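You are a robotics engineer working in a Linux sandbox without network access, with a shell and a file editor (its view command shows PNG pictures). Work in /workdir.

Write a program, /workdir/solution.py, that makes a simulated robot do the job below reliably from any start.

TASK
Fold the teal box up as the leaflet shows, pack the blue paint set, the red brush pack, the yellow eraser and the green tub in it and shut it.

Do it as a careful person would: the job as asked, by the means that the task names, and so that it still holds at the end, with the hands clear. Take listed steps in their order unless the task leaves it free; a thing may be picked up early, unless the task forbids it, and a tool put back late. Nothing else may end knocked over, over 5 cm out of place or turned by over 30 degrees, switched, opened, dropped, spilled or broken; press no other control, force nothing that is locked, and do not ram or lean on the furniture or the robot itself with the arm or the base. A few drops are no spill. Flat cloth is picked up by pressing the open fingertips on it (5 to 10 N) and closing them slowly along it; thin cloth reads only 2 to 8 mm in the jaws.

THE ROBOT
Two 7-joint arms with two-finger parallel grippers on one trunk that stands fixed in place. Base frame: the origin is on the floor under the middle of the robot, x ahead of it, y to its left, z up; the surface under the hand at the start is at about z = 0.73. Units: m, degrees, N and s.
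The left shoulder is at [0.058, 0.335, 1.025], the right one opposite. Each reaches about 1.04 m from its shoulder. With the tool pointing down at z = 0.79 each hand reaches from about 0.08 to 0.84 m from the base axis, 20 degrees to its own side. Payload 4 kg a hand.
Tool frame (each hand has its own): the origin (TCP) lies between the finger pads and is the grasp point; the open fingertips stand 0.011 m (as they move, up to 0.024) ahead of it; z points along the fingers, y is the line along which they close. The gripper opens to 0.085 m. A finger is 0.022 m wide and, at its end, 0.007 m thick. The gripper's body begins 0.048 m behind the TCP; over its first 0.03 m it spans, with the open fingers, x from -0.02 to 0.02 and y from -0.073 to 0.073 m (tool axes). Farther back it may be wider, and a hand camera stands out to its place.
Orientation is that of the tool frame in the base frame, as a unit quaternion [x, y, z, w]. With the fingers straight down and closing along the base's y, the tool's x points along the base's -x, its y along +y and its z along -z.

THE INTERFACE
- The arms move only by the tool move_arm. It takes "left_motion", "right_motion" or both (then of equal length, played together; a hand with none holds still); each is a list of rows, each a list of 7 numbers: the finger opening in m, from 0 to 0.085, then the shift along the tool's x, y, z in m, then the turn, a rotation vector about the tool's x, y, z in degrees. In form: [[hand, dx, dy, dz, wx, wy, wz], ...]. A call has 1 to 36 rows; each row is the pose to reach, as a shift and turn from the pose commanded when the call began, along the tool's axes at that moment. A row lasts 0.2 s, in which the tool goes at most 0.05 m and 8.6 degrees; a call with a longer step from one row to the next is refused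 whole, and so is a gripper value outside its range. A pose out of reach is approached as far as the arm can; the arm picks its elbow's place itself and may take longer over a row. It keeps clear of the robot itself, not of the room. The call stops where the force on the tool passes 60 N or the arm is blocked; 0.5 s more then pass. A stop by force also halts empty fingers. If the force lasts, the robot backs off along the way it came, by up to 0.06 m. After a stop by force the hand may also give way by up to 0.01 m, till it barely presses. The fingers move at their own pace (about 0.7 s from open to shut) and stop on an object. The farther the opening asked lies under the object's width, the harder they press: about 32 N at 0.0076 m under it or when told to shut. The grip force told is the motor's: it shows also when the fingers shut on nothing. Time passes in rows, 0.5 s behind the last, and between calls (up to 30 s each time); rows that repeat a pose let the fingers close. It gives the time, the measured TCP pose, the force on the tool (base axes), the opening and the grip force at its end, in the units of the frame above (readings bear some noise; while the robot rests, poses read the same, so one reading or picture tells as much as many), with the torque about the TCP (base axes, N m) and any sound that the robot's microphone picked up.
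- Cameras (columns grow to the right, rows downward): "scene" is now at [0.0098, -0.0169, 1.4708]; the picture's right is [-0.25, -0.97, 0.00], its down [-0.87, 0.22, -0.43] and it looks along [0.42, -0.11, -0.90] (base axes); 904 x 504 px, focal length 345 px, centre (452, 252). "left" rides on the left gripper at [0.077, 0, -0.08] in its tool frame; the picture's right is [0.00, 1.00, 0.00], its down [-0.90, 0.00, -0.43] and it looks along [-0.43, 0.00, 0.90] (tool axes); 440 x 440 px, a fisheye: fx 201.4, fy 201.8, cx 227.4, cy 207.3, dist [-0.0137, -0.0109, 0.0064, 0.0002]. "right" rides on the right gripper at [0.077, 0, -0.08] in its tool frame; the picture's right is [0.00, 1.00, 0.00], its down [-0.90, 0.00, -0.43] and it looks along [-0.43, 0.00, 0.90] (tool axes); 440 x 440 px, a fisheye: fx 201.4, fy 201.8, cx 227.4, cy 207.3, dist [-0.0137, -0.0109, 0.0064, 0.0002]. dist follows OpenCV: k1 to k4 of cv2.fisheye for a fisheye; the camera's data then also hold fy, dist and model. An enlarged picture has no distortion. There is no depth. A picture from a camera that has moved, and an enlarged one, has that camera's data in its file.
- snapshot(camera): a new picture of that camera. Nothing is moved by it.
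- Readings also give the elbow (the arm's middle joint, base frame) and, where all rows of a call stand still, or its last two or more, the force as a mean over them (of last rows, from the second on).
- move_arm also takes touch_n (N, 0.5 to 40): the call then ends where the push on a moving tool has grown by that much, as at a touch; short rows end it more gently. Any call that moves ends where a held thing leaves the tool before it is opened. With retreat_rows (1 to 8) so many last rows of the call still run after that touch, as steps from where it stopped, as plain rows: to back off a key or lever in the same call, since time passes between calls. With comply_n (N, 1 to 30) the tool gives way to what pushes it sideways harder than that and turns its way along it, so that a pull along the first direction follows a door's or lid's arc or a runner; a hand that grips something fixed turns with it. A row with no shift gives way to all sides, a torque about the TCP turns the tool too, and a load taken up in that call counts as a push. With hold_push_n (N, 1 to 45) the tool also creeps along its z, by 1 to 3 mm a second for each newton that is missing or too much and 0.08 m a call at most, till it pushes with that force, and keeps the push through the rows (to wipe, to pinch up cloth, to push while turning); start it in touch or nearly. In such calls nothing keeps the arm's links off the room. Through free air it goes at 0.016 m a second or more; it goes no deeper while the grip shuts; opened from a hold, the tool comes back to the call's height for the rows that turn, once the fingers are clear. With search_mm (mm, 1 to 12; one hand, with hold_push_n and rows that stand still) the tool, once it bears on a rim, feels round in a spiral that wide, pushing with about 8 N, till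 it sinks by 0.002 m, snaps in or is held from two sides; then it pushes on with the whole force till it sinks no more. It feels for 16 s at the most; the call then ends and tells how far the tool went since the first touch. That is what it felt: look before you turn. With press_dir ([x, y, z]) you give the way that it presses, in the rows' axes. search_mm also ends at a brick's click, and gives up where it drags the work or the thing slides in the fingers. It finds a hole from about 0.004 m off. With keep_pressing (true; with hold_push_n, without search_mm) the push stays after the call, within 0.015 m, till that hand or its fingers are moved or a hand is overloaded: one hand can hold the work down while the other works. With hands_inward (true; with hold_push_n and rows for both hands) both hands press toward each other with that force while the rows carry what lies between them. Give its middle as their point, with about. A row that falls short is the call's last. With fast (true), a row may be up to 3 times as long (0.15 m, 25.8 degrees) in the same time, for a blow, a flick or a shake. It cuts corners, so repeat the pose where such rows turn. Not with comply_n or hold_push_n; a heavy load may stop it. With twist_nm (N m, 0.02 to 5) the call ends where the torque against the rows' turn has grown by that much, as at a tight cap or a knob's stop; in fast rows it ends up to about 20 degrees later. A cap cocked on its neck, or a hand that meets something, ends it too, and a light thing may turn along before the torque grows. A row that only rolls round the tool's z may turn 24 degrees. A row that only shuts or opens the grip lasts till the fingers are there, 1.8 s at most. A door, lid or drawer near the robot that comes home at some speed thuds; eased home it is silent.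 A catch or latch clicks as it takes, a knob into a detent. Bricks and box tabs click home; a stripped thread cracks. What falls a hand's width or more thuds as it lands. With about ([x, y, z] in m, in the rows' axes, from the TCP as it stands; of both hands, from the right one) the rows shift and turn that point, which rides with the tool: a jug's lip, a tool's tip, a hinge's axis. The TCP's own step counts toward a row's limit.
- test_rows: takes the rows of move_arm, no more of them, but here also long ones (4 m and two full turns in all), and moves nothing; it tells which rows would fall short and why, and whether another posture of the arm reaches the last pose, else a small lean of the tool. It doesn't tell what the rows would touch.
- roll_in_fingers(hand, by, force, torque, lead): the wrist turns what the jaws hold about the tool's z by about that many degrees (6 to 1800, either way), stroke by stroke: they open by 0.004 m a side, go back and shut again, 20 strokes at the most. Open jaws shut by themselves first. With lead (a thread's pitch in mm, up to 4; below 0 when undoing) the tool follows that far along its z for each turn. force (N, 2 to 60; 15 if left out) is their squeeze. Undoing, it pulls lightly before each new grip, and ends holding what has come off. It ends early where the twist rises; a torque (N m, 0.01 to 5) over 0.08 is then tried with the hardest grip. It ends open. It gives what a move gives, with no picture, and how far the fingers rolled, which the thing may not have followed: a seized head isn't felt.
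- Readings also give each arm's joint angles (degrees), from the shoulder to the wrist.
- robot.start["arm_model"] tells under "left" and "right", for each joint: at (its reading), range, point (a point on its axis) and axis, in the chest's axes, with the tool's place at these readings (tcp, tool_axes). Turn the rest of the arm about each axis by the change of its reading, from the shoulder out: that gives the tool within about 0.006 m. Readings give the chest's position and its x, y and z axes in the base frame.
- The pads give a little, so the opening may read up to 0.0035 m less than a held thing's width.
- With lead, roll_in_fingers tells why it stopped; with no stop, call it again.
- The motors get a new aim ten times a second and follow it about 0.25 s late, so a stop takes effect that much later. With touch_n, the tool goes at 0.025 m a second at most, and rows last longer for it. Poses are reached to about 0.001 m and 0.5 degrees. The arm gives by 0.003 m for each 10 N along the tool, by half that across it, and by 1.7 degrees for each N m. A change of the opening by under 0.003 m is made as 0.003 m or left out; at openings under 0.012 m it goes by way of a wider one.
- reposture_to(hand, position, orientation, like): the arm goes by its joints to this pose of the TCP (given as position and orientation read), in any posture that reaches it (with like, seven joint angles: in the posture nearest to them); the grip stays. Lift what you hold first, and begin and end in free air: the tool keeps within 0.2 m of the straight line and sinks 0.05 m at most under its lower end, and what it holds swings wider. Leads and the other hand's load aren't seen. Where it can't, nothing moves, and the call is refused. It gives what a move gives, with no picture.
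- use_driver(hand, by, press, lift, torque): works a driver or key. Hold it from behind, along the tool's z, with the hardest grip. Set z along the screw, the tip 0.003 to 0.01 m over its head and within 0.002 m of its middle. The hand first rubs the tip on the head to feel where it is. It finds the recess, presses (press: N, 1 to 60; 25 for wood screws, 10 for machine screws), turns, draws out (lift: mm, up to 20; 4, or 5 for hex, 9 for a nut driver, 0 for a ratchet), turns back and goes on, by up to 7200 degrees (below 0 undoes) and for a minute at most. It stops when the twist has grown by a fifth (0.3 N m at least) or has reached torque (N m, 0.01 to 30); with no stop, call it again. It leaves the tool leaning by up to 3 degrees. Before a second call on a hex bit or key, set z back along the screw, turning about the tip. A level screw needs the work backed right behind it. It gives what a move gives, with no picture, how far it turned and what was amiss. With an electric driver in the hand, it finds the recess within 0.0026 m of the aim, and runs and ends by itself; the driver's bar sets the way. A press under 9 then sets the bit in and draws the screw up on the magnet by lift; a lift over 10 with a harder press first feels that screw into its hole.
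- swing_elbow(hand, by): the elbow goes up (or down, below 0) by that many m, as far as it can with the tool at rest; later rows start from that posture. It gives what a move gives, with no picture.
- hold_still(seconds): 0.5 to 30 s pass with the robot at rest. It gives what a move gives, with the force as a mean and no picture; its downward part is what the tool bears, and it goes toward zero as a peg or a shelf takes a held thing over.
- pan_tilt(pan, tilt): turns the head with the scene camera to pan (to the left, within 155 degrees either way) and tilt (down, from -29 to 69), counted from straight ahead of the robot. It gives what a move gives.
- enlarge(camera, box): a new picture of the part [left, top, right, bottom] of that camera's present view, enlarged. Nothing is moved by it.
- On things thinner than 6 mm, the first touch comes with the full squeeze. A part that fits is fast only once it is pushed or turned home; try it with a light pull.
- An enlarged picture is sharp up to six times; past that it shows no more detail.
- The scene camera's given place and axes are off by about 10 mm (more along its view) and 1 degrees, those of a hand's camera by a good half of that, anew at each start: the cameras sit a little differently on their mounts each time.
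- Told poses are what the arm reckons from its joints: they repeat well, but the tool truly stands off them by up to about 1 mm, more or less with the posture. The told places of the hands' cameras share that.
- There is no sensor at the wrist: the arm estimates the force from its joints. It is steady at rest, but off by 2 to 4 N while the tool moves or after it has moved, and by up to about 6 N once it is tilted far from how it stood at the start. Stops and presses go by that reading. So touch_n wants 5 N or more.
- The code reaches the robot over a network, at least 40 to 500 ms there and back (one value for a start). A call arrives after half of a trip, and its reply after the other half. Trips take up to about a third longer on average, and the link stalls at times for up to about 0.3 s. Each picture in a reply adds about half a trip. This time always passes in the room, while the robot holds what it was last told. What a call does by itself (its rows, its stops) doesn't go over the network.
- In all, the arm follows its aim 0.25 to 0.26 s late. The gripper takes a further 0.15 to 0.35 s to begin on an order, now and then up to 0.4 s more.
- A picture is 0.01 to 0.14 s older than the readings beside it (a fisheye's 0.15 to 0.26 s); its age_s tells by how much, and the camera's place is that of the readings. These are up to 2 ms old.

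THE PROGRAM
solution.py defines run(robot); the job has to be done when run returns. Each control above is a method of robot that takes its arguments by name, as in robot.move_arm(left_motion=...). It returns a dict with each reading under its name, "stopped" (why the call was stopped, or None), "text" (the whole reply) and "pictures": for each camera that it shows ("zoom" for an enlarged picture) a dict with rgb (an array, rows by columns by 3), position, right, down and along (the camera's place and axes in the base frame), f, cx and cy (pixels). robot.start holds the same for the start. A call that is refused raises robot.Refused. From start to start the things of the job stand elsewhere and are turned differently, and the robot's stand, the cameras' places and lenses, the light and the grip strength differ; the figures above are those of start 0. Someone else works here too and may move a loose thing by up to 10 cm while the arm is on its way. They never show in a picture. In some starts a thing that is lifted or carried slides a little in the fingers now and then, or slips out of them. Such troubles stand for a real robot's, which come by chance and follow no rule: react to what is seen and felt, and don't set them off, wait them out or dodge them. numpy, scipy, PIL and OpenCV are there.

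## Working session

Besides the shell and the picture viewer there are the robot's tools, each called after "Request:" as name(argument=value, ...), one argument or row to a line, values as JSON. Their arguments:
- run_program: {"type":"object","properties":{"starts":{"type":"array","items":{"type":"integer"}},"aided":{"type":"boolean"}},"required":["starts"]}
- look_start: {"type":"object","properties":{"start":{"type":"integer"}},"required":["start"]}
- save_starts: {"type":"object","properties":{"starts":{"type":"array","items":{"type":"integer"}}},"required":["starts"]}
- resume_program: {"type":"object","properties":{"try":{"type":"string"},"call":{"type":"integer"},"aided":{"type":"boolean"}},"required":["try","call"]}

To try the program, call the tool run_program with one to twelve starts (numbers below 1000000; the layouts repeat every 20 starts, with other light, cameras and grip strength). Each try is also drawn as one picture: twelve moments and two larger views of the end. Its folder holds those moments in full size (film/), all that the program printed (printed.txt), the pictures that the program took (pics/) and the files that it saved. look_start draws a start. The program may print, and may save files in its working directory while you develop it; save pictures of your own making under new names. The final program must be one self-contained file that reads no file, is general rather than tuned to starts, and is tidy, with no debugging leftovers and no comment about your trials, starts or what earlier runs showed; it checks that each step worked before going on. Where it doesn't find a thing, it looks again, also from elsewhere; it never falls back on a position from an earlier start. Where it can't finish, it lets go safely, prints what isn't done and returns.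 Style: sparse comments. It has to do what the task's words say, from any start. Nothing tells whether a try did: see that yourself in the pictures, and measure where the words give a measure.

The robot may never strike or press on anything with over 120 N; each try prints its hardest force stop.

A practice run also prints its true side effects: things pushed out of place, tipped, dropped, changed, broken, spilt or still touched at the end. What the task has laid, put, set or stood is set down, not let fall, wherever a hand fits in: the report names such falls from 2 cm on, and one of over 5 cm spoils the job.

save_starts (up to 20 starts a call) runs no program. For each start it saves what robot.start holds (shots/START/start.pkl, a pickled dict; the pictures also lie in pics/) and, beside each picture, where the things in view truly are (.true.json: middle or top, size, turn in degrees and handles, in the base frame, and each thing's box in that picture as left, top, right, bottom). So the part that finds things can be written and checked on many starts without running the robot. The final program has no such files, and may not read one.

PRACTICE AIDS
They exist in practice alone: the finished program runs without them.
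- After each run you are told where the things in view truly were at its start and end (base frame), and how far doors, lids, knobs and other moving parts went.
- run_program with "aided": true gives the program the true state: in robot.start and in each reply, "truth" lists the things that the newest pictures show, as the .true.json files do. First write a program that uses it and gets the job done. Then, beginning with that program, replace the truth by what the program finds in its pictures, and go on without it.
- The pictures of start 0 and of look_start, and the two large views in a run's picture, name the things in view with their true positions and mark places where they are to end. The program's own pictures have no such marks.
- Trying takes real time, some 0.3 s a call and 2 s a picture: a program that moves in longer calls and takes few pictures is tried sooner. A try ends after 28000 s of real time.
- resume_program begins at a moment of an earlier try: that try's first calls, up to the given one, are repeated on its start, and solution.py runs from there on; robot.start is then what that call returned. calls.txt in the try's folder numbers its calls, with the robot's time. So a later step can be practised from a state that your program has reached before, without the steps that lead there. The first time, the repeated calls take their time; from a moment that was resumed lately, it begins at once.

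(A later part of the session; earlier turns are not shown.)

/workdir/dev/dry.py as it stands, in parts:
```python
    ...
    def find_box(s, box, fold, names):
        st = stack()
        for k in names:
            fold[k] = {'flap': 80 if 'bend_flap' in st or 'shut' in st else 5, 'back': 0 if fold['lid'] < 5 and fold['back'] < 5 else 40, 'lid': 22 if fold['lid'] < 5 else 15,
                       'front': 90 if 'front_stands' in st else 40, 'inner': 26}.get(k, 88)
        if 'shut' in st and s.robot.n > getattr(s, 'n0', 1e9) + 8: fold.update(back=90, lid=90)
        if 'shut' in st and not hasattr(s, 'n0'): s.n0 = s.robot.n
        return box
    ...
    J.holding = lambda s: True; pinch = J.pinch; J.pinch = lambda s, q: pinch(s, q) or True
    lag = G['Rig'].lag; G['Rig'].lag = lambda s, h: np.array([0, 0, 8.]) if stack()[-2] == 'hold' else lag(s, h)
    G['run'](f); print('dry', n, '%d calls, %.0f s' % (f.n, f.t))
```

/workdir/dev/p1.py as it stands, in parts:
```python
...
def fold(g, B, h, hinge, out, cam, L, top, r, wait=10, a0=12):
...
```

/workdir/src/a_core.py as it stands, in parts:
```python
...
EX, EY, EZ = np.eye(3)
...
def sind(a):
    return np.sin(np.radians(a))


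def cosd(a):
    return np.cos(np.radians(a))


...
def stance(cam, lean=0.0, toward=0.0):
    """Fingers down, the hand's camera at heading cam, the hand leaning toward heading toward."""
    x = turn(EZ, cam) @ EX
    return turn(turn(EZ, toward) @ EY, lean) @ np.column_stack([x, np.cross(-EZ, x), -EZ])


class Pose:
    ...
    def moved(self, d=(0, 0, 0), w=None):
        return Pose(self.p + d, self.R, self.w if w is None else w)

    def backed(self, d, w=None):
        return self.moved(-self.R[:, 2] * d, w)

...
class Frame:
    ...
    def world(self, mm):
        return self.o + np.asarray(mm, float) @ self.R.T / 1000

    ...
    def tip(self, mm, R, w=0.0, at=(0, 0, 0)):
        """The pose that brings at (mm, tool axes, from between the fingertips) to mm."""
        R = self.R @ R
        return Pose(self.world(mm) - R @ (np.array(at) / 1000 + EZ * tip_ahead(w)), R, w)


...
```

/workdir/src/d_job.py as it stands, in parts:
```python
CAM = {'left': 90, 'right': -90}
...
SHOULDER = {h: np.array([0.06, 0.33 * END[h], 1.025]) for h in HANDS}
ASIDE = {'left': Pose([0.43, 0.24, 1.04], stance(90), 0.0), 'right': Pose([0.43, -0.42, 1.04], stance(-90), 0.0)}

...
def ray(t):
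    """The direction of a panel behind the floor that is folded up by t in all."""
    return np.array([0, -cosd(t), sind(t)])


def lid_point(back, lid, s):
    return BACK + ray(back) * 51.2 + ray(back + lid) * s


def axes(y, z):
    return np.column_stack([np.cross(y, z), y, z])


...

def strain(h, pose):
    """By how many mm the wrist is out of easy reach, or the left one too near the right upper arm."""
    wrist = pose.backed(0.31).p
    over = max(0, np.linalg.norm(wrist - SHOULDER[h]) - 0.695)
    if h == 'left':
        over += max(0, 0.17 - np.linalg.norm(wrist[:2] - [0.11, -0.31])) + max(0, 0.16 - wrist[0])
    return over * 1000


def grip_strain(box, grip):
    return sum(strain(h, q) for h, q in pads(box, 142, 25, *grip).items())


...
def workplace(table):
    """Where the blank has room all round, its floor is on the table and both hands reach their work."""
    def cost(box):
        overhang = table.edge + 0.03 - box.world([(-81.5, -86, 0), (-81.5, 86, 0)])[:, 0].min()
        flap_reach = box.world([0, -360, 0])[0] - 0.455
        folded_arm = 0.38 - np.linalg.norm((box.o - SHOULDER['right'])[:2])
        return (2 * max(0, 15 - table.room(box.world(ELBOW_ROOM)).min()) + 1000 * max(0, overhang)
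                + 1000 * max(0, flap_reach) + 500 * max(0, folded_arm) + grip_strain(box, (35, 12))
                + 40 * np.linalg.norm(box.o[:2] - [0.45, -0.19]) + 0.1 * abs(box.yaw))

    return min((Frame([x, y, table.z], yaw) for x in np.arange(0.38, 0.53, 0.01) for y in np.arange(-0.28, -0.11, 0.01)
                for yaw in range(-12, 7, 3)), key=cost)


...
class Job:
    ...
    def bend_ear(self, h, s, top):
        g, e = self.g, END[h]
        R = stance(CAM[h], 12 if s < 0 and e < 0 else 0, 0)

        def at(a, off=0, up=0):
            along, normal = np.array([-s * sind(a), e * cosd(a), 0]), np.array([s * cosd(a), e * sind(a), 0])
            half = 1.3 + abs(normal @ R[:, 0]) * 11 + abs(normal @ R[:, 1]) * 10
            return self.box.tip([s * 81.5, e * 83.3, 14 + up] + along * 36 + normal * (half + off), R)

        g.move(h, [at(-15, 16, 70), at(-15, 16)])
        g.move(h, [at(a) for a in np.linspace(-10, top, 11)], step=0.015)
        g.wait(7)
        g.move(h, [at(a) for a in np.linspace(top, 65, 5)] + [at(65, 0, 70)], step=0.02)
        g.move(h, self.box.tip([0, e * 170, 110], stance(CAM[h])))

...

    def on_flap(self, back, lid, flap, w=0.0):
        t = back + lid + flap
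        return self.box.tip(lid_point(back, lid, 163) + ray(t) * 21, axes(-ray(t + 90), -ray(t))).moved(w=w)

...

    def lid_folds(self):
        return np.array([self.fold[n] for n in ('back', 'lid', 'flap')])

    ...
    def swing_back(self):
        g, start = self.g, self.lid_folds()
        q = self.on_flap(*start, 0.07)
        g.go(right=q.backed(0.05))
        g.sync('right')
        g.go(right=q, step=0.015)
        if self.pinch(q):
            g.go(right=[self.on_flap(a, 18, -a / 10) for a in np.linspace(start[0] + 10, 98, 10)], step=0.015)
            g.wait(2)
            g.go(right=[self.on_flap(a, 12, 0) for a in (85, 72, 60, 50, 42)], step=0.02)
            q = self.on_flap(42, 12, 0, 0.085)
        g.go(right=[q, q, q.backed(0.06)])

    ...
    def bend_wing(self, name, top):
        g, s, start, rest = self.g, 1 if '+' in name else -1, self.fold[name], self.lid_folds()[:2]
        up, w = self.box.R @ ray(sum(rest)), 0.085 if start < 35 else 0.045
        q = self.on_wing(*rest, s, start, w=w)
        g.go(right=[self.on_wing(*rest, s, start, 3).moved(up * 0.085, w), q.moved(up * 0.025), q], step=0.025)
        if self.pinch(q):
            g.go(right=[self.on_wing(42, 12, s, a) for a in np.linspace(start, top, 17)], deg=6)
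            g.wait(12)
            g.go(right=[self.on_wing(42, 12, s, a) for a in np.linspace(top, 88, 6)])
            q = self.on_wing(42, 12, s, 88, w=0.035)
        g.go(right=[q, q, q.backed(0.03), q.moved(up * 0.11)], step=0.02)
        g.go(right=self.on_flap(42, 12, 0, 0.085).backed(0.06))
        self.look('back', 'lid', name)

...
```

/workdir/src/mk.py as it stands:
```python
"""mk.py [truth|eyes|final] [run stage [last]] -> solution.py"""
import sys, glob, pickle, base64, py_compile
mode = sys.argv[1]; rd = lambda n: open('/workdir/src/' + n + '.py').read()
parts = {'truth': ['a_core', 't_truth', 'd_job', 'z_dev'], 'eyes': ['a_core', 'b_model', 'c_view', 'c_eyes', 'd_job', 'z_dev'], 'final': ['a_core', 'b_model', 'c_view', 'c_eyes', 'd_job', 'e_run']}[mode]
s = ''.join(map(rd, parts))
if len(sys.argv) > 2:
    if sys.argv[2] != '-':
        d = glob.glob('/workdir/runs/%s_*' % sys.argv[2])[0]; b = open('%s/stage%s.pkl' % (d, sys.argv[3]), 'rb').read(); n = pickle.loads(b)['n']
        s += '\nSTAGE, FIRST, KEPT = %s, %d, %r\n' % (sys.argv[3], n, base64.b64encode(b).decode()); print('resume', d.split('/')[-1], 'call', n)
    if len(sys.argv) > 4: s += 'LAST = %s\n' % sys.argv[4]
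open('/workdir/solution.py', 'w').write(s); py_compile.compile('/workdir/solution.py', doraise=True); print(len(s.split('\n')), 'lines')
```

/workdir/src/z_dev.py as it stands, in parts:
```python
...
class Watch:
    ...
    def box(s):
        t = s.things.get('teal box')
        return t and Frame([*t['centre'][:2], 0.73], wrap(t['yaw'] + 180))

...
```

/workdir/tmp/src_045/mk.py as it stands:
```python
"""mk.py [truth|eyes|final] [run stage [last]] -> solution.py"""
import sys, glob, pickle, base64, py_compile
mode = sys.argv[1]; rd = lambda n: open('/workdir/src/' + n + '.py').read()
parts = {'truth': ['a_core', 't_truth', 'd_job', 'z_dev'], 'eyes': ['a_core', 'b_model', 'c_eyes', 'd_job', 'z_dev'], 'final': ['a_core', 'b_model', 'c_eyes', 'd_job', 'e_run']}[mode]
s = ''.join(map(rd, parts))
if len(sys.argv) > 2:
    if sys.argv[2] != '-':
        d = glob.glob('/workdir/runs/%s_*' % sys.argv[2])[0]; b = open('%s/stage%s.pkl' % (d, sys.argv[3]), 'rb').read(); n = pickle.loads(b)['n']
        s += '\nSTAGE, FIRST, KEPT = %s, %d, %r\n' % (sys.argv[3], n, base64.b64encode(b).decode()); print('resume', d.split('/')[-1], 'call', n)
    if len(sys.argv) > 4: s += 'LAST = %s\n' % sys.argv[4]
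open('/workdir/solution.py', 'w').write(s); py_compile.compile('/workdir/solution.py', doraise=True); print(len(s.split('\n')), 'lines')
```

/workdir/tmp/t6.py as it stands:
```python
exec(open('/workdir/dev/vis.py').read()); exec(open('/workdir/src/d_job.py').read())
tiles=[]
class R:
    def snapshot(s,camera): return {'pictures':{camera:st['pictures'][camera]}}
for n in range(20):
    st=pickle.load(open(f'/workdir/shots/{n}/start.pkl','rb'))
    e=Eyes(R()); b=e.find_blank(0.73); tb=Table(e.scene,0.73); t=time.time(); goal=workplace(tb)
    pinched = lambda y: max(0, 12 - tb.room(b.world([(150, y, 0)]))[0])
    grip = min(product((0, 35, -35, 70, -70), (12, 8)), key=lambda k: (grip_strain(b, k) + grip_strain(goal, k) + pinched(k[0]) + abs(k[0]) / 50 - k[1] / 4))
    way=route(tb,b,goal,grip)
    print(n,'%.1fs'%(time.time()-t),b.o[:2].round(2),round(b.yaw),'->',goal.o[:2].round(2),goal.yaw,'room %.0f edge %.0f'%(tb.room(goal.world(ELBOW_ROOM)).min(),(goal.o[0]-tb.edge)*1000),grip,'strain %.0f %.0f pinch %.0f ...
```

```bash
cd /workdir && sed -i "s/stack()\[-2\] == 'hold'/stack()[-3] == 'hold'/" dev/dry.py && python3 dev/dry.py 1 4 10 16 2>&1 | cut -c1-200
```

```text
FAILED folding the flap
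dry 1 180 calls, 536 s
call 138 wrist right 0.234 fold_lid:1006>crease:772><lambda>:1006>bend_wing:981>play:130
call 138 reach right 0.028 q[-111.0, 37.0, -63.0, 143.0, -18.0, 27.0, 60.0] fold_lid:1006>crease:772><lambda>:1006>bend_wing:981>play:130
call 139 wrist right 0.234 fold_lid:1006>crease:772><lambda>:1006>bend_wing:982>pinch:938>play:130
call 139 reach right 0.028 q[-112.0, 38.0, -63.0, 143.0, -18.0, 27.0, 60.0] fold_lid:1006>crease:772><lambda>:1006>bend_wing:982>pinch:938>play:130
call 140 wrist right 0.237 fold_lid:1006>crease:772><lambda>:1006>bend_wing:983>play:130
call 140 reach right 0.021 q[-111.0, 39.0, -63.0, 143.0, -17.0, 27.0, 59.0] fold_lid:1006>crease:772><lambda>:1006>bend_wing:983>play:130
FAILED folding the flap
dry 4 180 calls, 537 s
call 66 wrist left 0.725 fold_ears:852>fold_ear_pair:840>crease:772><lambda>:840>bend_ear:831>play:130
call 138 wrist right 0.243 fold_lid:1006>crease:772><lambda>:1006>bend_wing:981>play:130
call 138 reach right 0.007 q[-100.0, 39.0, -65.0, 143.0, -29.0, 14.0, 54.0] fold_lid:1006>crease:772><lambda>:1006>bend_wing:981>play:130
call 139 wrist right 0.243 fold_lid:1006>crease:772><lambda>:1006>bend_wing:982>pinch:938>play:130
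call 139 reach right 0.007 q[-100.0, 39.0, -65.0, 143.0, -29.0, 14.0, 54.0] fold_lid:1006>crease:772><lambda>:1006>bend_wing:982>pinch:938>play:130
call 140 wrist right 0.246 fold_lid:1006>crease:772><lambda>:1006>bend_wing:983>play:130
call 140 reach right 0.002 q[-100.0, 40.0, -64.0, 143.0, -29.0, 15.0, 54.0] fold_lid:1006>crease:772><lambda>:1006>bend_wing:983>play:130
FAILED folding the flap
dry 10 180 calls, 538 s
FAILED folding the flap
dry 16 180 calls, 538 s
```

```bash
cd /workdir && python3 - <<'E'
p='src/d_job.py'; s=open(p).read()
s=s.replace("R = stance(CAM[h], 12 if s < 0 and e < 0 else 0, 0)","R = stance(CAM[h], -12 * s if s == e else 0, 0)")
s=s.replace("""    over = max(0, np.linalg.norm(wrist - SHOULDER[h]) - 0.695)
""","""    reach = np.linalg.norm(wrist - SHOULDER[h])
    over = max(0, reach - 0.695, 0.275 - reach)
""")
a=s.index("    def on_flap(self"); b=s.index("    def lid_folds")
s=s[:a]+s[b:]
s=s.replace("def strain(h, pose):",'''def on_flap(box, back, lid, flap, w=0.0):
    t = back + lid + flap
    return box.tip(lid_point(back, lid, 163) + ray(t) * 21, axes(-ray(t + 90), -ray(t))).moved(w=w)


def on_wing(box, back, lid, s, a, tilt=25, w=0.0):
    up, inside = ray(back + lid), ray(back + lid + 90)
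    out, normal = s * EX * cosd(a) + inside * sind(a), inside * cosd(a) - s * EX * sind(a)
    z = -(up * cosd(tilt) + out * sind(tilt))
    return box.tip(lid_point(back, lid, 140.3) + s * 77.5 * EX + out * 43 + z * 21, axes(-normal, z)).moved(w=w)


def strain(h, pose):''')
s=s.replace("self.on_flap(","on_flap(self.box, ").replace("self.on_wing(","on_wing(self.box, ")
s=s.replace("""        flap_reach = box.world([0, -360, 0])[0] - 0.455
""","")
s=s.replace("""                + 1000 * max(0, flap_reach) + 500 * max(0, folded_arm) + grip_strain(box, (35, 12))
""","""                + sum(strain('right', q) for q in (on_flap(box, 0, 20, 0).backed(0.05), on_wing(box, 42, 16, -1, 0),
                                                   on_wing(box, 42, 12, 1, 0).backed(0.03)))
                + 500 * max(0, folded_arm) + grip_strain(box, (35, 12))
""")
s=s.replace("for yaw in range(-12, 7, 3))","for yaw in range(-12, 13, 3))").replace("np.arange(-0.28, -0.11, 0.01)","np.arange(-0.27, -0.11, 0.015)")
open(p,'w').write(s)
E
sed -i "s/'bend_flap' in st or/'fold_lid' in st or/" dev/dry.py; python3 tmp/t6.py | cut -c1-75; python3 src/mk.py eyes; python3 dev/dry.py 1 4 10 11 14 16 2>&1 | cut -c1-200
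```

```text
0 0.7s [ 0.54 -0.23] -33 -> [ 0.45 -0.22] -3 room 107 edge 115 (0, 12) stra
1 0.7s [ 0.46 -0.24] -38 -> [ 0.41 -0.18] 6 room 33 edge 195 (35, 12) strai
2 0.7s [ 0.5  -0.11] 10 -> [ 0.41 -0.18] 6 room 120 edge 120 (35, 12) strai
3 0.7s [ 0.49 -0.12] -17 -> [ 0.41 -0.18] 6 room 65 edge 140 (35, 12) strai
4 0.7s [ 0.4  -0.18] -10 -> [ 0.39 -0.15] 12 room 21 edge 200 (35, 12) stra
5 0.8s [ 0.39 -0.08] -8 -> [ 0.41 -0.18] 6 room 25 edge 185 (35, 12) strain
6 0.7s [ 0.44 -0.29] -24 -> [ 0.44 -0.27] -9 room 67 edge 210 (35, 12) stra
7 0.7s [ 0.49 -0.15] 9 -> [ 0.41 -0.18] 6 room 94 edge 140 (35, 12) strain 
8 0.7s [ 0.45 -0.16] -16 -> [ 0.41 -0.18] 6 room 68 edge 195 (35, 12) strai
9 0.7s [ 0.5  -0.22] -37 -> [ 0.41 -0.18] 6 room 66 edge 135 (35, 12) strai
10 0.7s [ 0.53 -0.13] 25 -> [ 0.49 -0.19] -3 room 75 edge 115 (0, 8) strain
11 0.7s [ 0.56 -0.18] -38 -> [ 0.5  -0.21] -6 room 121 edge 120 (0, 12) str
12 0.7s [ 0.5  -0.26] 24 -> [ 0.41 -0.18] 6 room 48 edge 145 (35, 12) strai
13 0.7s [ 0.42 -0.16] -11 -> [ 0.42 -0.19] 3 room 25 edge 210 (35, 12) stra
14 0.7s [ 0.57 -0.16] 7 -> [ 0.46 -0.24] -6 room 112 edge 120 (-70, 8) stra
15 0.7s [ 0.5  -0.07] -5 -> [ 0.41 -0.18] 6 room 67 edge 140 (35, 12) strai
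16 0.7s [ 0.35 -0.14] 24 -> [ 0.41 -0.18] 6 room 45 edge 230 (70, 8) strain
17 0.7s [ 0.48 -0.16] 26 -> [ 0.42 -0.19] 3 room 111 edge 120 (35, 12) stra
18 0.7s [ 0.56 -0.19] -38 -> [ 0.44 -0.22] -3 room 130 edge 115 (35, 12) st
19 0.7s [ 0.53 -0.16] 2 -> [ 0.45 -0.22] -3 room 124 edge 115 (0, 12) strai
1268 lines
dry 1 206 calls, 590 s
dry 4 205 calls, 587 s
call 145 wrist right 0.713 fold_lid:1010>crease:786><lambda>:1010>bend_wing:985>play:130
call 146 wrist right 0.713 fold_lid:1010>crease:786><lambda>:1010>bend_wing:986>pinch:942>play:130
call 147 wrist right 0.714 fold_lid:1010>crease:786><lambda>:1010>bend_wing:987>play:130
dry 10 205 calls, 589 s
call 110 wrist left 0.710 fold_front:926>roll_front:897>play:130
call 145 wrist right 0.713 fold_lid:1010>crease:786><lambda>:1010>bend_wing:985>play:130
call 146 wrist right 0.713 fold_lid:1010>crease:786><lambda>:1010>bend_wing:986>pinch:942>play:130
call 147 wrist right 0.714 fold_lid:1010>crease:786><lambda>:1010>bend_wing:987>play:130
call 176 wrist left 0.714 pack:1099>pick:1050>play:130
call 177 wrist left 0.711 pack:1099>pick:1060>play:130
dry 11 205 calls, 584 s
call 18 wrist right 0.716 place_blank:775>play:130
call 19 wrist right 0.712 place_blank:777>carry:754>play:130
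call 111 wrist left 0.711 fold_front:926>roll_front:897>play:130
dry 14 206 calls, 595 s
dry 16 205 calls, 584 s
```

```bash
cd /workdir && cat > tmp/t7.py <<'E'
exec(open('/workdir/dev/vis.py').read()); exec(open('/workdir/src/d_job.py').read())
for b in ((.45,-.2,0),(.45,-.19,0),(.45,-.17,0),(.43,-.19,0),(.43,-.19,3),(.41,-.18,6),(.49,-.19,-6),(.5,-.21,-6)):
    box=Frame([*b[:2],.73],b[2])
    print(b,[round(float(np.linalg.norm(q.backed(.31).p-SHOULDER['right'])),3) for q in (on_flap(box, 0, 20, 0).backed(0.05), on_wing(box, 42, 12, -1, 0), on_wing(box, 42, 20, -1, 0),on_wing(box, 42, 12, 1, 0),on_wing(box, 42, 12, 1, 0).backed(0.03),on_wing(box, 35, 12, 1, 0))])
E
python3 tmp/t7.py
```

```text
(0.45, -0.2, 0) [0.675, 0.292, 0.264, 0.693, 0.713, 0.706]
(0.45, -0.19, 0) [0.667, 0.284, 0.257, 0.689, 0.709, 0.702]
(0.45, -0.17, 0) [0.651, 0.268, 0.243, 0.683, 0.703, 0.694]
(0.43, -0.19, 0) [0.655, 0.275, 0.246, 0.671, 0.691, 0.684]
(0.43, -0.19, 3) [0.675, 0.294, 0.264, 0.684, 0.705, 0.698]
(0.41, -0.18, 6) [0.674, 0.296, 0.265, 0.675, 0.696, 0.69]
(0.49, -0.19, -6) [0.647, 0.262, 0.242, 0.697, 0.717, 0.707]
(0.5, -0.21, -6) [0.669, 0.283, 0.261, 0.714, 0.734, 0.725]
```

```bash
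cd /workdir && python3 - <<'E'
p='src/d_job.py'; s=open(p).read()
s=s.replace("""(on_flap(box, 0, 20, 0).backed(0.05), on_wing(box, 42, 16, -1, 0),
                                                   on_wing(box, 42, 12, 1, 0).backed(0.03)))""","""[on_flap(box, 0, 20, 0).backed(0.05)]
                      + [on_wing(box, *lid, s, 0) for s, lid in LID_FOR_WING.items()])""")
s=s.replace("ASIDE = {","LID_FOR_WING = {-1: (39, 12), 1: (43, 14)}\nASIDE = {")
s=s.replace("""        g, s, start, rest = self.g, 1 if '+' in name else -1, self.fold[name], self.lid_folds()[:2]
""","""        g, s, start, rest = self.g, 1 if '+' in name else -1, self.fold[name], self.lid_folds()[:2]
        rest += np.clip(LID_FOR_WING[s] - rest, -4, 4) * (start < 35)
""")
s=s.replace("on_wing(self.box, 42, 12, s,","on_wing(self.box, *LID_FOR_WING[s], s,")
open(p,'w').write(s)
E
python3 tmp/t6.py | cut -c1-62 | paste - -; python3 src/mk.py eyes; python3 dev/dry.py 1 10 2>&1 | cut -c1-200
```

```text
0 0.7s [ 0.54 -0.23] -33 -> [ 0.45 -0.19] 0 room 79 edge 115 (	1 0.7s [ 0.46 -0.24] -38 -> [ 0.45 -0.19] 0 room 38 edge 235 (
2 0.7s [ 0.5  -0.11] 10 -> [ 0.45 -0.19] 0 room 85 edge 160 (0	3 0.7s [ 0.49 -0.12] -17 -> [ 0.45 -0.19] 0 room 30 edge 180 (
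4 0.7s [ 0.4  -0.18] -10 -> [ 0.4  -0.15] 6 room 15 edge 210 (	5 0.7s [ 0.39 -0.08] -8 -> [ 0.42 -0.19] 0 room 16 edge 195 (3
6 0.7s [ 0.44 -0.29] -24 -> [ 0.45 -0.21] 0 room 20 edge 220 (	7 0.7s [ 0.49 -0.15] 9 -> [ 0.45 -0.19] 0 room 96 edge 180 (0,
8 0.7s [ 0.45 -0.16] -16 -> [ 0.45 -0.19] 0 room 30 edge 235 (	9 0.7s [ 0.5  -0.22] -37 -> [ 0.45 -0.19] 0 room 64 edge 175 (
10 0.7s [ 0.53 -0.13] 25 -> [ 0.5  -0.24] -12 room 70 edge 125	11 0.7s [ 0.56 -0.18] -38 -> [ 0.5  -0.24] -12 room 130 edge 1
12 0.7s [ 0.5  -0.26] 24 -> [ 0.45 -0.19] 0 room 65 edge 185 (	13 0.7s [ 0.42 -0.16] -11 -> [ 0.43 -0.19] 0 room 20 edge 220 
14 0.7s [ 0.57 -0.16] 7 -> [ 0.46 -0.18] 0 room 75 edge 120 (-	15 0.8s [ 0.5  -0.07] -5 -> [ 0.45 -0.19] 0 room 51 edge 180 (
16 0.7s [ 0.35 -0.14] 24 -> [ 0.44 -0.19] 0 room 15 edge 260 (	17 0.7s [ 0.48 -0.16] 26 -> [ 0.45 -0.19] 0 room 95 edge 150 (
18 0.7s [ 0.56 -0.19] -38 -> [ 0.45 -0.19] 0 room 120 edge 125	19 0.7s [ 0.53 -0.16] 2 -> [ 0.45 -0.19] 0 room 111 edge 115 (
1270 lines
dry 1 205 calls, 585 s
call 111 wrist left 0.713 fold_front:927>roll_front:898>play:130
call 115 wrist left 0.709 fold_front:927>roll_front:900>play:130
call 164 wrist left 0.709 pack:1102>put:1075>play:130
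call 165 wrist left 0.709 pack:1102>put:1079>play:130
call 166 wrist left 0.709 pack:1102>put:1085>play:130
call 167 wrist left 0.708 pack:1102>put:1087>play:130
call 168 wrist left 0.713 pack:1111>park:687>play:130
dry 10 206 calls, 595 s
```

Request:
run_program(
  starts=[1,10,16],
  aided=true,
)

```text
start 1: the program ran to its end; ended at 448 s after 192 calls; force stops 0; side effects: starter box is still touched; picture: runs/046_start1/film.png
truly, at the start (base frame, m): teal box middle [0.472, -0.249, 0.731], turned 142.0 degrees; blue paint set middle [0.421, 0.212, 0.752], turned 36.0 degrees; teal box inside top [0.471, -0.251, 0.733], turned 142.0 degrees; red brush pack middle [0.37, 0.283, 0.751], turned 36.0 degrees; yellow eraser middle [0.444, 0.108, 0.751], turned 36.0 degrees; green tub middle [0.512, 0.157, 0.76], turned 36.0 degrees; teal box front wall middle [0.541, -0.161, 0.731], turned to -0.0 degrees (shut 90.0, open 0.0); starter goods board middle [0.428, 0.202, 0.736], turned 36.0 degrees; teal box wall top middle [0.559, -0.138, 0.731], turned to -0.0 degrees (shut 90.0, open 0.0); teal box inner wall middle [0.577, -0.116, 0.731], turned to -0.0 degrees (shut 90.0, open 0.0); teal box right front ear middle [0.457, -0.095, 0.731], turned to -0.0 degrees (shut 90.0, open 0.0); teal box right side middle [0.388, -0.184, 0.731], turned to -0.0 degrees (shut 90.0, open 0.0); teal box left front ear middle [0.626, -0.227, 0.731], turned to -0.0 degrees (shut 90.0, open 0.0); teal box left side middle [0.557, -0.315, 0.731], turned to -0.0 degrees (shut 90.0, open 0.0); teal box back wall middle [0.403, -0.338, 0.731], turned to -0.0 degrees (shut 90.0, open 0.0); teal box right back ear middle [0.319, -0.272, 0.731],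 turned to 0.0 degrees (shut 90.0, open 0.0)
truly, at the end (base frame, m): teal box middle [0.441, -0.199, 0.731], turned -173.0 degrees; blue paint set middle [0.421, 0.212, 0.752], turned 36.0 degrees; teal box inside top [0.442, -0.201, 0.733], turned -173.0 degrees; red brush pack middle [0.37, 0.283, 0.751], turned 36.0 degrees; yellow eraser middle [0.444, 0.108, 0.751], turned 36.0 degrees; green tub middle [0.512, 0.157, 0.76], turned 36.0 degrees; teal box left back ear middle [0.506, -0.275, 0.759], turned to 90.3 degrees (shut 90.0, open 0.0); teal box right back ear middle [0.395, -0.29, 0.761], turned to 88.2 degrees (shut 90.0, open 0.0); teal box back wall middle [0.455, -0.31, 0.731], turned to 0.0 degrees (shut 90.0, open 0.0); teal box left side middle [0.524, -0.189, 0.757], turned to 85.7 degrees (shut 90.0, open 0.0); teal box right side middle [0.357, -0.21, 0.757], turned to 82.0 degrees (shut 90.0, open 0.0); teal box inner wall middle [0.421, -0.034, 0.744], turned to 28.3 degrees (shut 90.0, open 0.0); teal box right front ear middle [0.375, -0.122, 0.761], turned to 87.1 degrees (shut 90.0, open 0.0); teal box wall top middle [0.424, -0.059, 0.732], turned to -0.2 degrees (shut 90.0, open 0.0); teal box front wall middle [0.428, -0.088, 0.732], turned to 0.6 degrees (shut 90.0, open 0.0); teal box left front ear middle [0.51, -0.077, 0.757], turned to 0.4 degrees (shut 90.0, open 0.0)
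truly, parts that move: teal box front wall turns from 90 (shut) to 0 (open) degrees: -0 at the start, -0.1 to 2.2 on the way, 0.6 at the end; teal box wall top turns from 90 (shut) to 0 (open) degrees: -0 at the start, -1.6 to 10.4 on the way, -0.2 at the end; teal box inner wall turns from 90 (shut) to 0 (open) degrees: -0 at the start, -0 to 61.6 on the way, 28.3 at the end; teal box right front ear turns from 90 (shut) to 0 (open) degrees: -0 at the start, -6.1 to 148.9 on the way, 87.1 at the end; teal box right side turns from 90 (shut) to 0 (open) degrees: -0 at the start, -0 to 137.5 on the way, 82 at the end; teal box left front ear turns from 90 (shut) to 0 (open) degrees: -0 at the start, -22.2 to 0.4 on the way, 0.4 at the end; teal box left side turns from 90 (shut) to 0 (open) degrees: -0 at the start, -0 to 144.2 on the way, 85.7 at the end; teal box back wall turns from 90 (shut) to 0 (open) degrees: -0 at the start, -1.2 to 0.1 on the way, 0 at the end
FAILED locking the front wall

start 10: the program ran to its end; ended at 387 s after 171 calls; force stops 0; side effects: starter box is still touched; picture: runs/046_start10/film.png
truly, at the start (base frame, m): teal box middle [0.537, -0.136, 0.731], turned -156.0 degrees; blue paint set middle [0.537, 0.237, 0.752], turned 142.0 degrees; teal box inside top [0.538, -0.138, 0.733], turned -156.0 degrees; red brush pack middle [0.483, 0.168, 0.751], turned 142.0 degrees; yellow eraser middle [0.629, 0.289, 0.751], turned 142.0 degrees; green tub middle [0.563, 0.34, 0.76], turned 142.0 degrees; starter goods board middle [0.544, 0.247, 0.736], turned 142.0 degrees; teal box front wall middle [0.491, -0.034, 0.731], turned to -0.0 degrees (shut 90.0, open 0.0); teal box right front ear middle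 [0.393, -0.077, 0.731], turned to -0.0 degrees (shut 90.0, open 0.0); teal box wall top middle [0.479, -0.007, 0.731], turned to -0.0 degrees (shut 90.0, open 0.0); teal box inner wall middle [0.468, 0.019, 0.731], turned to -0.0 degrees (shut 90.0, open 0.0); teal box right side middle [0.439, -0.18, 0.731], turned to -0.0 degrees (shut 90.0, open 0.0); teal box left front ear middle [0.589, 0.01, 0.731], turned to -0.0 degrees (shut 90.0, open 0.0); teal box left side middle [0.635, -0.092, 0.731], turned to -0.0 degrees (shut 90.0, open 0.0); teal box back wall middle [0.583, -0.239, 0.731], turned to -0.0 degrees (shut 90.0, open 0.0); teal box right back ear middle [0.485, -0.282, 0.731], turned to 0.0 degrees (shut 90.0, open 0.0)
truly, at the end (base frame, m): teal box middle [0.496, -0.365, 0.731], turned -114.0 degrees; blue paint set middle [0.537, 0.237, 0.752], turned 142.0 degrees; teal box inside top [0.498, -0.366, 0.733], turned -114.0 degrees; red brush pack middle [0.483, 0.168, 0.751], turned 142.0 degrees; yellow eraser middle [0.629, 0.289, 0.751], turned 142.0 degrees; green tub middle [0.563, 0.34, 0.76], turned 142.0 degrees; teal box left side middle [0.53, -0.289, 0.757], turned to 86.1 degrees (shut 90.0, open 0.0); teal box left front ear middle [0.426, -0.244, 0.757], turned to 2.4 degrees (shut 90.0, open 0.0); teal box front wall middle [0.393, -0.319, 0.732], turned to 0.0 degrees (shut 90.0, open 0.0); teal box right front ear middle [0.395, -0.384, 0.762], turned to 87.1 degrees (shut 90.0, open 0.0); teal box wall top middle [0.367, -0.308, 0.732], turned to 0.2 degrees (shut 90.0, open 0.0); teal box left back ear middle [0.634, -0.329, 0.757], turned to -10.5 degrees (shut 90.0, open 0.0); teal box right side middle [0.461, -0.444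, 0.757], turned to 78.1 degrees (shut 90.0, open 0.0); teal box back wall middle [0.599, -0.41, 0.732], turned to 0.0 degrees (shut 90.0, open 0.0); teal box inner wall middle [0.341, -0.296, 0.732], turned to 1.0 degrees (shut 90.0, open 0.0); teal box right back ear middle [0.563, -0.49, 0.756], turned to -0.6 degrees (shut 90.0, open 0.0)
truly, parts that move: teal box front wall turns from 90 (shut) to 0 (open) degrees: -0 at the start, -1.9 to 0.2 on the way, 0 at the end; teal box right front ear turns from 90 (shut) to 0 (open) degrees: -0 at the start, -9 to 149.7 on the way, 87.1 at the end; teal box wall top turns from 90 (shut) to 0 (open) degrees: -0 at the start, -0 to 1.3 on the way, 0.2 at the end; teal box inner wall turns from 90 (shut) to 0 (open) degrees: -0 at the start, -0 to 1.1 on the way, 1 at the end; teal box right side turns from 90 (shut) to 0 (open) degrees: -0 at the start, -0 to 138.9 on the way, 78.1 at the end; teal box left front ear turns from 90 (shut) to 0 (open) degrees: -0 at the start, -24.8 to 15.5 on the way, 2.4 at the end; teal box left side turns from 90 (shut) to 0 (open) degrees: -0 at the start, -0 to 145.1 on the way, 86.1 at the end; teal box back wall turns from 90 (shut) to 0 (open) degrees: -0 at the start, -1.2 to 0.5 on the way, 0 at the end
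FAILED folding the front ear

start 16: the program ran to its end; ended at 102 s after 44 calls; force stops 0; side effects: none; picture: runs/046_start16/film.png
truly, at the start (base frame, m): teal box middle [0.35, -0.144, 0.731], turned -156.0 degrees; blue paint set middle [0.463, 0.189, 0.752], turned -109.0 degrees; teal box inside top [0.351, -0.146, 0.733], turned -156.0 degrees; red brush pack middle [0.546, 0.16, 0.751], turned -109.0 degrees; yellow eraser middle [0.385, 0.261, 0.751], turned -109.0 degrees; green tub middle [0.357, 0.182, 0.76], turned -109.0 degrees; teal box left front ear middle [0.403, 0.002, 0.731], turned to -0.0 degrees (shut 90.0, open 0.0); teal box front wall middle [0.305, -0.042, 0.731], turned to -0.0 degrees (shut 90.0, open 0.0); teal box wall top middle [0.294, -0.015, 0.731], turned to -0.0 degrees (shut 90.0, open 0.0); teal box left side middle [0.449, -0.101, 0.731], turned to -0.0 degrees (shut 90.0, open 0.0); teal box inner wall middle [0.282, 0.011, 0.731], turned to -0.0 degrees (shut 90.0, open 0.0); teal box right front ear middle [0.207, -0.084, 0.731], turned to -0.0 degrees (shut 90.0, open 0.0); teal box right side middle [0.252, -0.187, 0.731], turned to -0.0 degrees (shut 90.0, open 0.0); teal box left back ear middle [0.493, -0.204, 0.731], turned to 0.0 degrees (shut 90.0, open 0.0); teal box back wall middle [0.396, -0.247, 0.731], turned to -0.0 degrees (shut 90.0, open 0.0); starter goods board middle [0.452, 0.193, 0.736], turned -109.0 degrees
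truly, at the end (base frame, m): teal box middle [0.35, -0.144, 0.732], turned -156.0 degrees; blue paint set middle [0.463, 0.189, 0.752], turned -109.0 degrees; teal box inside top [0.351, -0.146, 0.733], turned -156.0 degrees; red brush pack middle [0.546, 0.16, 0.751], turned -109.0 degrees; yellow eraser middle [0.385, 0.261, 0.751], turned -109.0 degrees; green tub middle [0.357, 0.182, 0.76], turned -109.0 degrees; teal box left front ear middle [0.403, 0.002, 0.732], turned to 0.0 degrees (shut 90.0, open 0.0); teal box left side middle [0.449, -0.101, 0.732], turned to 0.0 degrees (shut 90.0, open 0.0); teal box right front ear middle [0.207, -0.084, 0.732], turned to 0.0 degrees (shut 90.0, open 0.0); teal box right side middle [0.252, -0.187, 0.732], turned to 0.0 degrees (shut 90.0, open 0.0); teal box front wall middle [0.305, -0.042, 0.731], turned to 0.0 degrees (shut 90.0, open 0.0); teal box wall top middle [0.294, -0.015, 0.731], turned to -0.0 degrees (shut 90.0, open 0.0); teal box inner wall middle [0.282, 0.011, 0.731], turned to -0.0 degrees (shut 90.0, open 0.0); teal box left back ear middle [0.493, -0.204, 0.732], turned to 0.0 degrees (shut 90.0, open 0.0); teal box right back ear middle [0.297, -0.29, 0.732], turned to 0.0 degrees (shut 90.0, open 0.0); starter goods board middle [0.452, 0.193, 0.736], turned -109.0 degrees
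truly, parts that move: teal box left front ear turns from 90 (shut) to 0 (open) degrees: -0 at the start, -0 to -0 on the way, 0 at the end; teal box front wall turns from 90 (shut) to 0 (open) degrees: -0 at the start, -0 to -0 on the way, 0 at the end; teal box wall top turns from 90 (shut) to 0 (open) degrees: -0 at the start, -0 to -0 on the way, -0 at the end; teal box left side turns from 90 (shut) to 0 (open) degrees: -0 at the start, -0 to -0 on the way, 0 at the end; teal box inner wall turns from 90 (shut) to 0 (open) degrees: -0 at the start, -0 to -0 on the way, -0 at the end; teal box right front ear turns from 90 (shut) to 0 (open) degrees: -0 at the start, -0 to -0 on the way, 0 at the end; teal box right side turns from 90 (shut) to 0 (open) degrees: -0 at the start, -0 to -0 on the way, 0 at the end; teal box left back ear turns from 90 (shut) to 0 (open) degrees: 0 at the start, 0 to 0 on the way, 0 at the end
FAILED finding the box
```

```bash
cd /workdir; cut -c1-150 runs/046_start1/log.txt | sed -n '1,140p' | grep -v ' snap$\| enla$'
```

```text
== stage 0 survey (after call 0)
  1 survey:720 t2 L(-299,362,285.7) w0.0 R(22,-47,286.3) w0.0
  2 survey:722 t16
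  3 survey:722 t28
  4 survey:723 t29
  6 feel_table:710 t34 R(-8,1,35.4) e(1,2,0) w0.0
  7 feel_table:711 t37 R(-8,0,2.6) e(1,1,33) w0.0 STOP row 14 right: force on tool changed by as mu
  8 feel_table:714 t39 R(-9,-0,202.7) w0.0
  9 survey:726 t42 L(-334,359,285.8) w0.0 R(72,-161,285.9) w0.0
 12 survey:733 t45 R(94,-199,195.7) w0.0
 14 survey:733 t49 R(67,-132,195.5) w0.0
 16 survey:733 t51 R(-38,2,195.6) w0.0
 18 survey:733 t54 R(-20,-86,195.6) w0.0
 20 survey:733 t57 R(12,-61,195.5) w0.0
 22 survey:735 t63 R(72,-161,285.9) w0.0
 23 survey:733 t66 L(-97,45,195.2) w0.0
 25 survey:733 t69 L(-92,74,195.9) w0.0
 27 survey:735 t75 L(-334,359,285.8) w0.0
== stage 1 place_blank (after call 28)
 30 place_blank:776 t84 L(-127,-1,102.7) w29.9 R(127,0,102.7) w29.9
 32 carry:755 t86 L(-127,-0,28.7) w29.9 R(127,0,28.5) w29.9
 33 carry:757 t87 L(-127,0,3.7) w29.9 R(127,0,4.0) w29.9
 34 carry:758 t89 L(-116,-0,8.2) e(-6,-0,-4) F(-9,1,-3) w31.7 R(116,-1,12.4) e(6,-1,0) F(8,2,-1) w31.7
 35 carry:759 t94 L(-138,-37,12.1) w29.9 R(34,98,11.1) w29.9 box(-32,21 y25 t0)
 36 carry:760 t96 L(-153,-49,28.0) w29.9 R(49,108,28.0) w29.9 box(-26,27 y24 t0)
 37 carry:761 t98 L(-152,-48,102.8) w29.9 R(49,109,102.4) w29.9
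 38 place_blank:767 enla box(19,-18 y-14 t0)
    saw MOVED to 0.469 -0.214 -14
 40 place_blank:776 t100 L(-127,1,102.5) w29.9 R(128,-1,102.7) w29.9 box(-0,1 y0 t0)
 42 carry:755 t102 L(-127,0,27.8) w29.9 R(127,-0,27.4) w29.9
 43 carry:757 t104 L(-126,-0,4.1) w29.9 R(127,-0,4.0) w29.7
 44 carry:758 t106 L(-117,-0,9.2) e(-7,-0,-3) F(-8,1,-1) w31.7 R(115,0,13.0) e(5,0,1) F(8,1,-2) w31.7
 45 carry:759 t110 L(-130,-14,12.1) w29.9 R(84,41,12.4) w29.9 box(-18,13 y12 t0)
 46 carry:760 t113 L(-147,-18,28.0) w29.9 R(100,45,28.6) w29.9 box(-11,15 y11 t0)
 47 carry:761 t114 L(-147,-17,103.6) w29.9 R(101,45,104.3) w29.9
 48 place_blank:767 enla box(12,-1 y-3 t0)
    saw MOVED to 0.462 -0.197 -3
 49 place_blank:776 t116 L(-128,-0,102.7) w29.9 R(128,0,103.9) w29.9 box(0,1 y-0 t0)
 51 carry:755 t117 L(-127,-0,27.7) w29.9 R(128,1,28.2) w29.9
 52 carry:757 t119 L(-127,-1,3.8) w29.9 R(126,-1,4.0) w29.7
 53 carry:758 t121 L(-116,1,9.6) e(-6,0,-3) F(-8,1,-2) w31.7 R(115,-1,13.6) e(5,-1,1) F(8,1,0) w31.7
 54 carry:759 t125 L(-129,-4,10.4) e(-7,-0,-2) F(-9,0,-3) w31.7 R(103,5,13.4) e(5,-1,1) F(10,2,1) w31.7 box(-13,2 y3 t1)
 55 carry:760 t128 L(-139,-5,28.8) w29.9 R(116,6,28.5) w29.9
 56 carry:761 t129 L(-140,-5,103.5) w29.9 R(115,6,103.1) w29.9
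 57 place_blank:767 enla box(-0,1 y0 t0)
== stage 2 fold_sides (after call 57)
 58 bend_side:809 t131 L(-127,36,103.5) w29.9
 59 hold:695 t132 R(18,-55,81.8) w49.9
 61 hold:698 t134 R(17,-55,13.6) w49.9
 62 hold:701 t136 R(19,-55,5.9) e(1,0,7) F(-2,1,16) w51.7
 63 hold:703 t137 R(19,-55,5.8) e(2,1,13) F(-4,0,31) w54.3
 65 crack:799 t139 L(-128,35,28.9) w29.9
 66 crack:801 t141 L(-116,34,3.8) e(-5,-1,1) F(-7,2,3) w31.7
 67 crack:802 t146 L(-84,35,37.7) w29.9 R(23,-55,5.7) e(4,0,13) F(-1,1,27) w53.9 box(6,1 y-1 t0) S- 8
 68 crack:803 t149
 69 crack:804 t151 L(-128,36,27.1) w29.9
 70 bend_side:819 t154 L(-111,34,4.3) w29.9
 71 bend_side:820 t157 L(-91,33,36.7) e(-5,-2,2) F(-8,2,2) w31.7 S- 50
 72 bend_side:822 t160 L(-33,33,32.2) e(0,-2,5) w30.4 S- 134
 73 bend_side:828 t161 L(-32,33,31.4) e(0,-2,7) F(-4,1,6) w30.4 S- 136 EF- -3 EB- -3
 74 bend_side:829 t172 EF- -6 EB- -6
 75 bend_side:830 t174 L(-86,34,84.2) w29.9 S- 82 EB- -1 EF- -1
 76 park:687 t175 L(-85,34,86.1) e(-90,-136,-24) w29.9 R(19,-55,54.7) e(19,108,-57) w49.9 STOP row 3 right: held thing left tool; commanded
 77 park:687 t177 L(-0,170,109.4) w29.9 R(0,-170,110.6) w49.9
    saw S- 81/82
 79 bend_side:809 t180 R(126,-34,102.3) w29.9 box(-0,2 y0 t0)
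 80 hold:695 t182 L(-18,55,81.7) w49.9
 82 hold:698 t183 L(-17,55,14.0) w49.9
 83 hold:701 t185 L(-18,55,6.5) e(0,-0,8) F(-2,4,11) w51.3
 84 hold:703 t186 L(-17,55,5.9) e(1,-1,18) F(-5,8,27) w53.9
 86 crack:799 t188 R(127,-35,28.1) w29.9
 87 crack:801 t190 R(116,-36,3.9) e(5,-1,1) F(8,1,2) w31.7
 88 crack:802 t195 R(93,-39,42.9) e(8,-4,5) F(11,-4,7) w32.3 box(-3,-0 y-2 t0) S+ 51
 89 crack:803 t198
 90 crack:804 t200 R(126,-35,27.0) w29.9 S+ 26
 91 bend_side:819 t202 R(113,-35,5.1) w30.4 S+ 17
 92 bend_side:820 t205 R(91,-35,36.5) e(5,0,2) F(5,1,1) w31.2 S+ 56
 93 bend_side:822 t208 R(38,-34,31.5) e(4,1,5) F(2,1,8) w30.4 S+ 135
 94 bend_side:828 t209 R(37,-34,28.1) e(7,1,8) F(6,3,13) w31.7 S+ 140 EB+ -10 EF+ -10
 95 bend_side:829 t220 S+ 144 EB+ -22 EF+ -22
 96 bend_side:830 t222 R(88,-35,83.5) w29.9 S+ 86 EB+ -9 EF+ -9
 97 park:687 t224 L(-20,56,58.4) e(-20,-107,-53) w49.9 R(89,-35,86.0) e(93,135,-24) w29.9 STOP row 3 left: held thing left tool; commanded 
 98 park:687 t227 L(0,171,109.7) w49.9 R(-0,-171,110.2) w29.9
    saw S+ 85/86
== stage 3 fold_ears (after call 99)
100 hold:695 t229 R(-0,-50,83.8) e(-0,0,2) w49.9 box(-0,1 y-0 t0)
102 hold:698 t231 R(-1,-49,14.5) w49.9
103 hold:701 t232 R(1,-50,7.1) e(1,-0,8) F(-2,0,16) w51.7
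104 hold:703 t233 R(1,-50,7.1) e(1,0,7) F(-2,0,16) w51.7
106 bend_ear:846 t236 L(-119,110,13.8) w0.0
107 bend_ear:847 t239 L(-51,58,13.8) w0.0 EF- 149 S- 79
108 bend_ear:848 t247
109 bend_ear:849 t249 L(-56,113,84.0) w0.0 EF- 87 S- 77
110 bend_ear:850 t251 L(-0,169,110.5) w0.0
    saw EF- 87/87
112 bend_ear:846 t254 L(119,109,13.9) w0.0
113 bend_ear:847 t257 L(54,62,17.3) e(3,4,3) F(3,5,4) w0.0 R(-1,-54,6.9) e(-0,-4,7) F(-4,-6,16) w51.9 box(-13,-6 y8 t0) EF+ -6 S+ 137
114 bend_ear:848 t264
115 bend_ear:849 t267 L(56,112,84.8) w0.0 R(-0,-51,7.2) e(-0,-1,7) F(-3,-2,16) w51.7 box(-15,-3 y10 t0) S+ 128 EF+ 0
116 bend_ear:850 t268 L(-0,170,110.4) w0.0 S+ 126
    saw EF+ 88/0 MOVED to 0.440 -0.200 6
119 park:687 t271 L(41,169,109.9) e(41,-1,-0) w0.0 R(6,-48,53.3) e(5,113,-59) w49.9 box(0,1 y1 t0) S+ 86 STOP row 3 right: held thing left tool; comma
120 park:687 t274 L(-0,170,109.6) w0.0 R(-1,-169,109.3) w49.9
121 hold:695 t275 L(1,28,82.5) w49.5
123 hold:698 t277 L(1,27,14.2) w49.5
124 hold:701 t279 L(1,27,7.1) e(1,-1,8) F(-2,5,10) w50.8
125 hold:703 t280 L(1,27,7.0) e(1,-1,10) F(-3,5,13) w51.3
127 bend_ear:846 t283 R(-119,-110,13.9) w0.0
128 bend_ear:847 t287 R(-54,-56,14.2) w0.0 EB- 149
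129 bend_ear:848 t294
130 bend_ear:849 t297 R(-55,-113,84.8) w0.0 EB- 88
```

```bash
cd /workdir && cut -c1-150 runs/046_start16/log.txt | grep -v ' snap$' | tail -28
```

```text
 12 survey:733 t40 R(-52,-212,195.0) w0.0
 14 survey:733 t43 R(-23,-148,195.5) w0.0
 16 survey:733 t45 R(46,7,196.1) w0.0
 18 survey:733 t49 R(14,-66,196.2) w0.0
 20 survey:733 t52 R(14,-66,196.1) w0.0
 22 survey:735 t57 R(-40,-285,285.0) w0.0
 23 survey:733 t61 L(76,71,196.4) w0.0
 25 survey:733 t64 L(84,90,197.2) w0.0
 27 survey:735 t70 L(229,318,286.5) w0.0
== stage 1 place_blank (after call 28)
 29 place_blank:767 enla
 30 place_blank:776 t79 L(-127,69,102.9) w30.0 R(127,70,102.5) w30.0
 31 place_blank:777 enla
 32 carry:755 t80 L(-127,70,86.8) e(0,-0,60) w30.0 R(127,70,77.3) e(-0,-0,50) w30.0
 33 carry:757 t81 L(-127,69,87.0) e(-1,-1,85) w30.0 R(127,69,68.9) e(1,-1,67) w30.0
 34 carry:758 t83 L(-110,69,95.5) e(-0,-1,84) w30.0 R(110,69,78.0) e(1,-1,67) w30.0
 35 carry:759 t91 L(-14,27,95.7) e(-1,-0,85) w30.0 R(192,-53,78.5) e(0,-1,67) w30.0
 36 carry:759 t93 L(-2,21,95.8) e(-0,-1,85) w30.0 R(200,-68,78.3) e(0,-1,67) w30.0
 37 carry:760 t95 L(-18,28,112.4) e(-1,-1,85) w30.0 R(217,-74,94.9) e(1,-1,68) w30.0
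 38 carry:761 t96 L(-18,29,187.4) e(-1,-0,85) w30.0 R(216,-74,170.0) e(1,-1,68) w30.0
 39 place_blank:767 enla box(-100,51 y24 t0)
 40 place_blank:767 enla
    saw MOVED to 0.350 -0.145 24
 41 place_blank:776 t100 L(-128,70,187.2) e(-1,-0,85) w30.0 R(128,70,169.5) e(0,-0,67) w30.0 box(-0,1 y0 t0)
 42 place_blank:777 enla
 43 place_blank:777 enla
 44 place_blank:777 enla
FAILED finding the box
```

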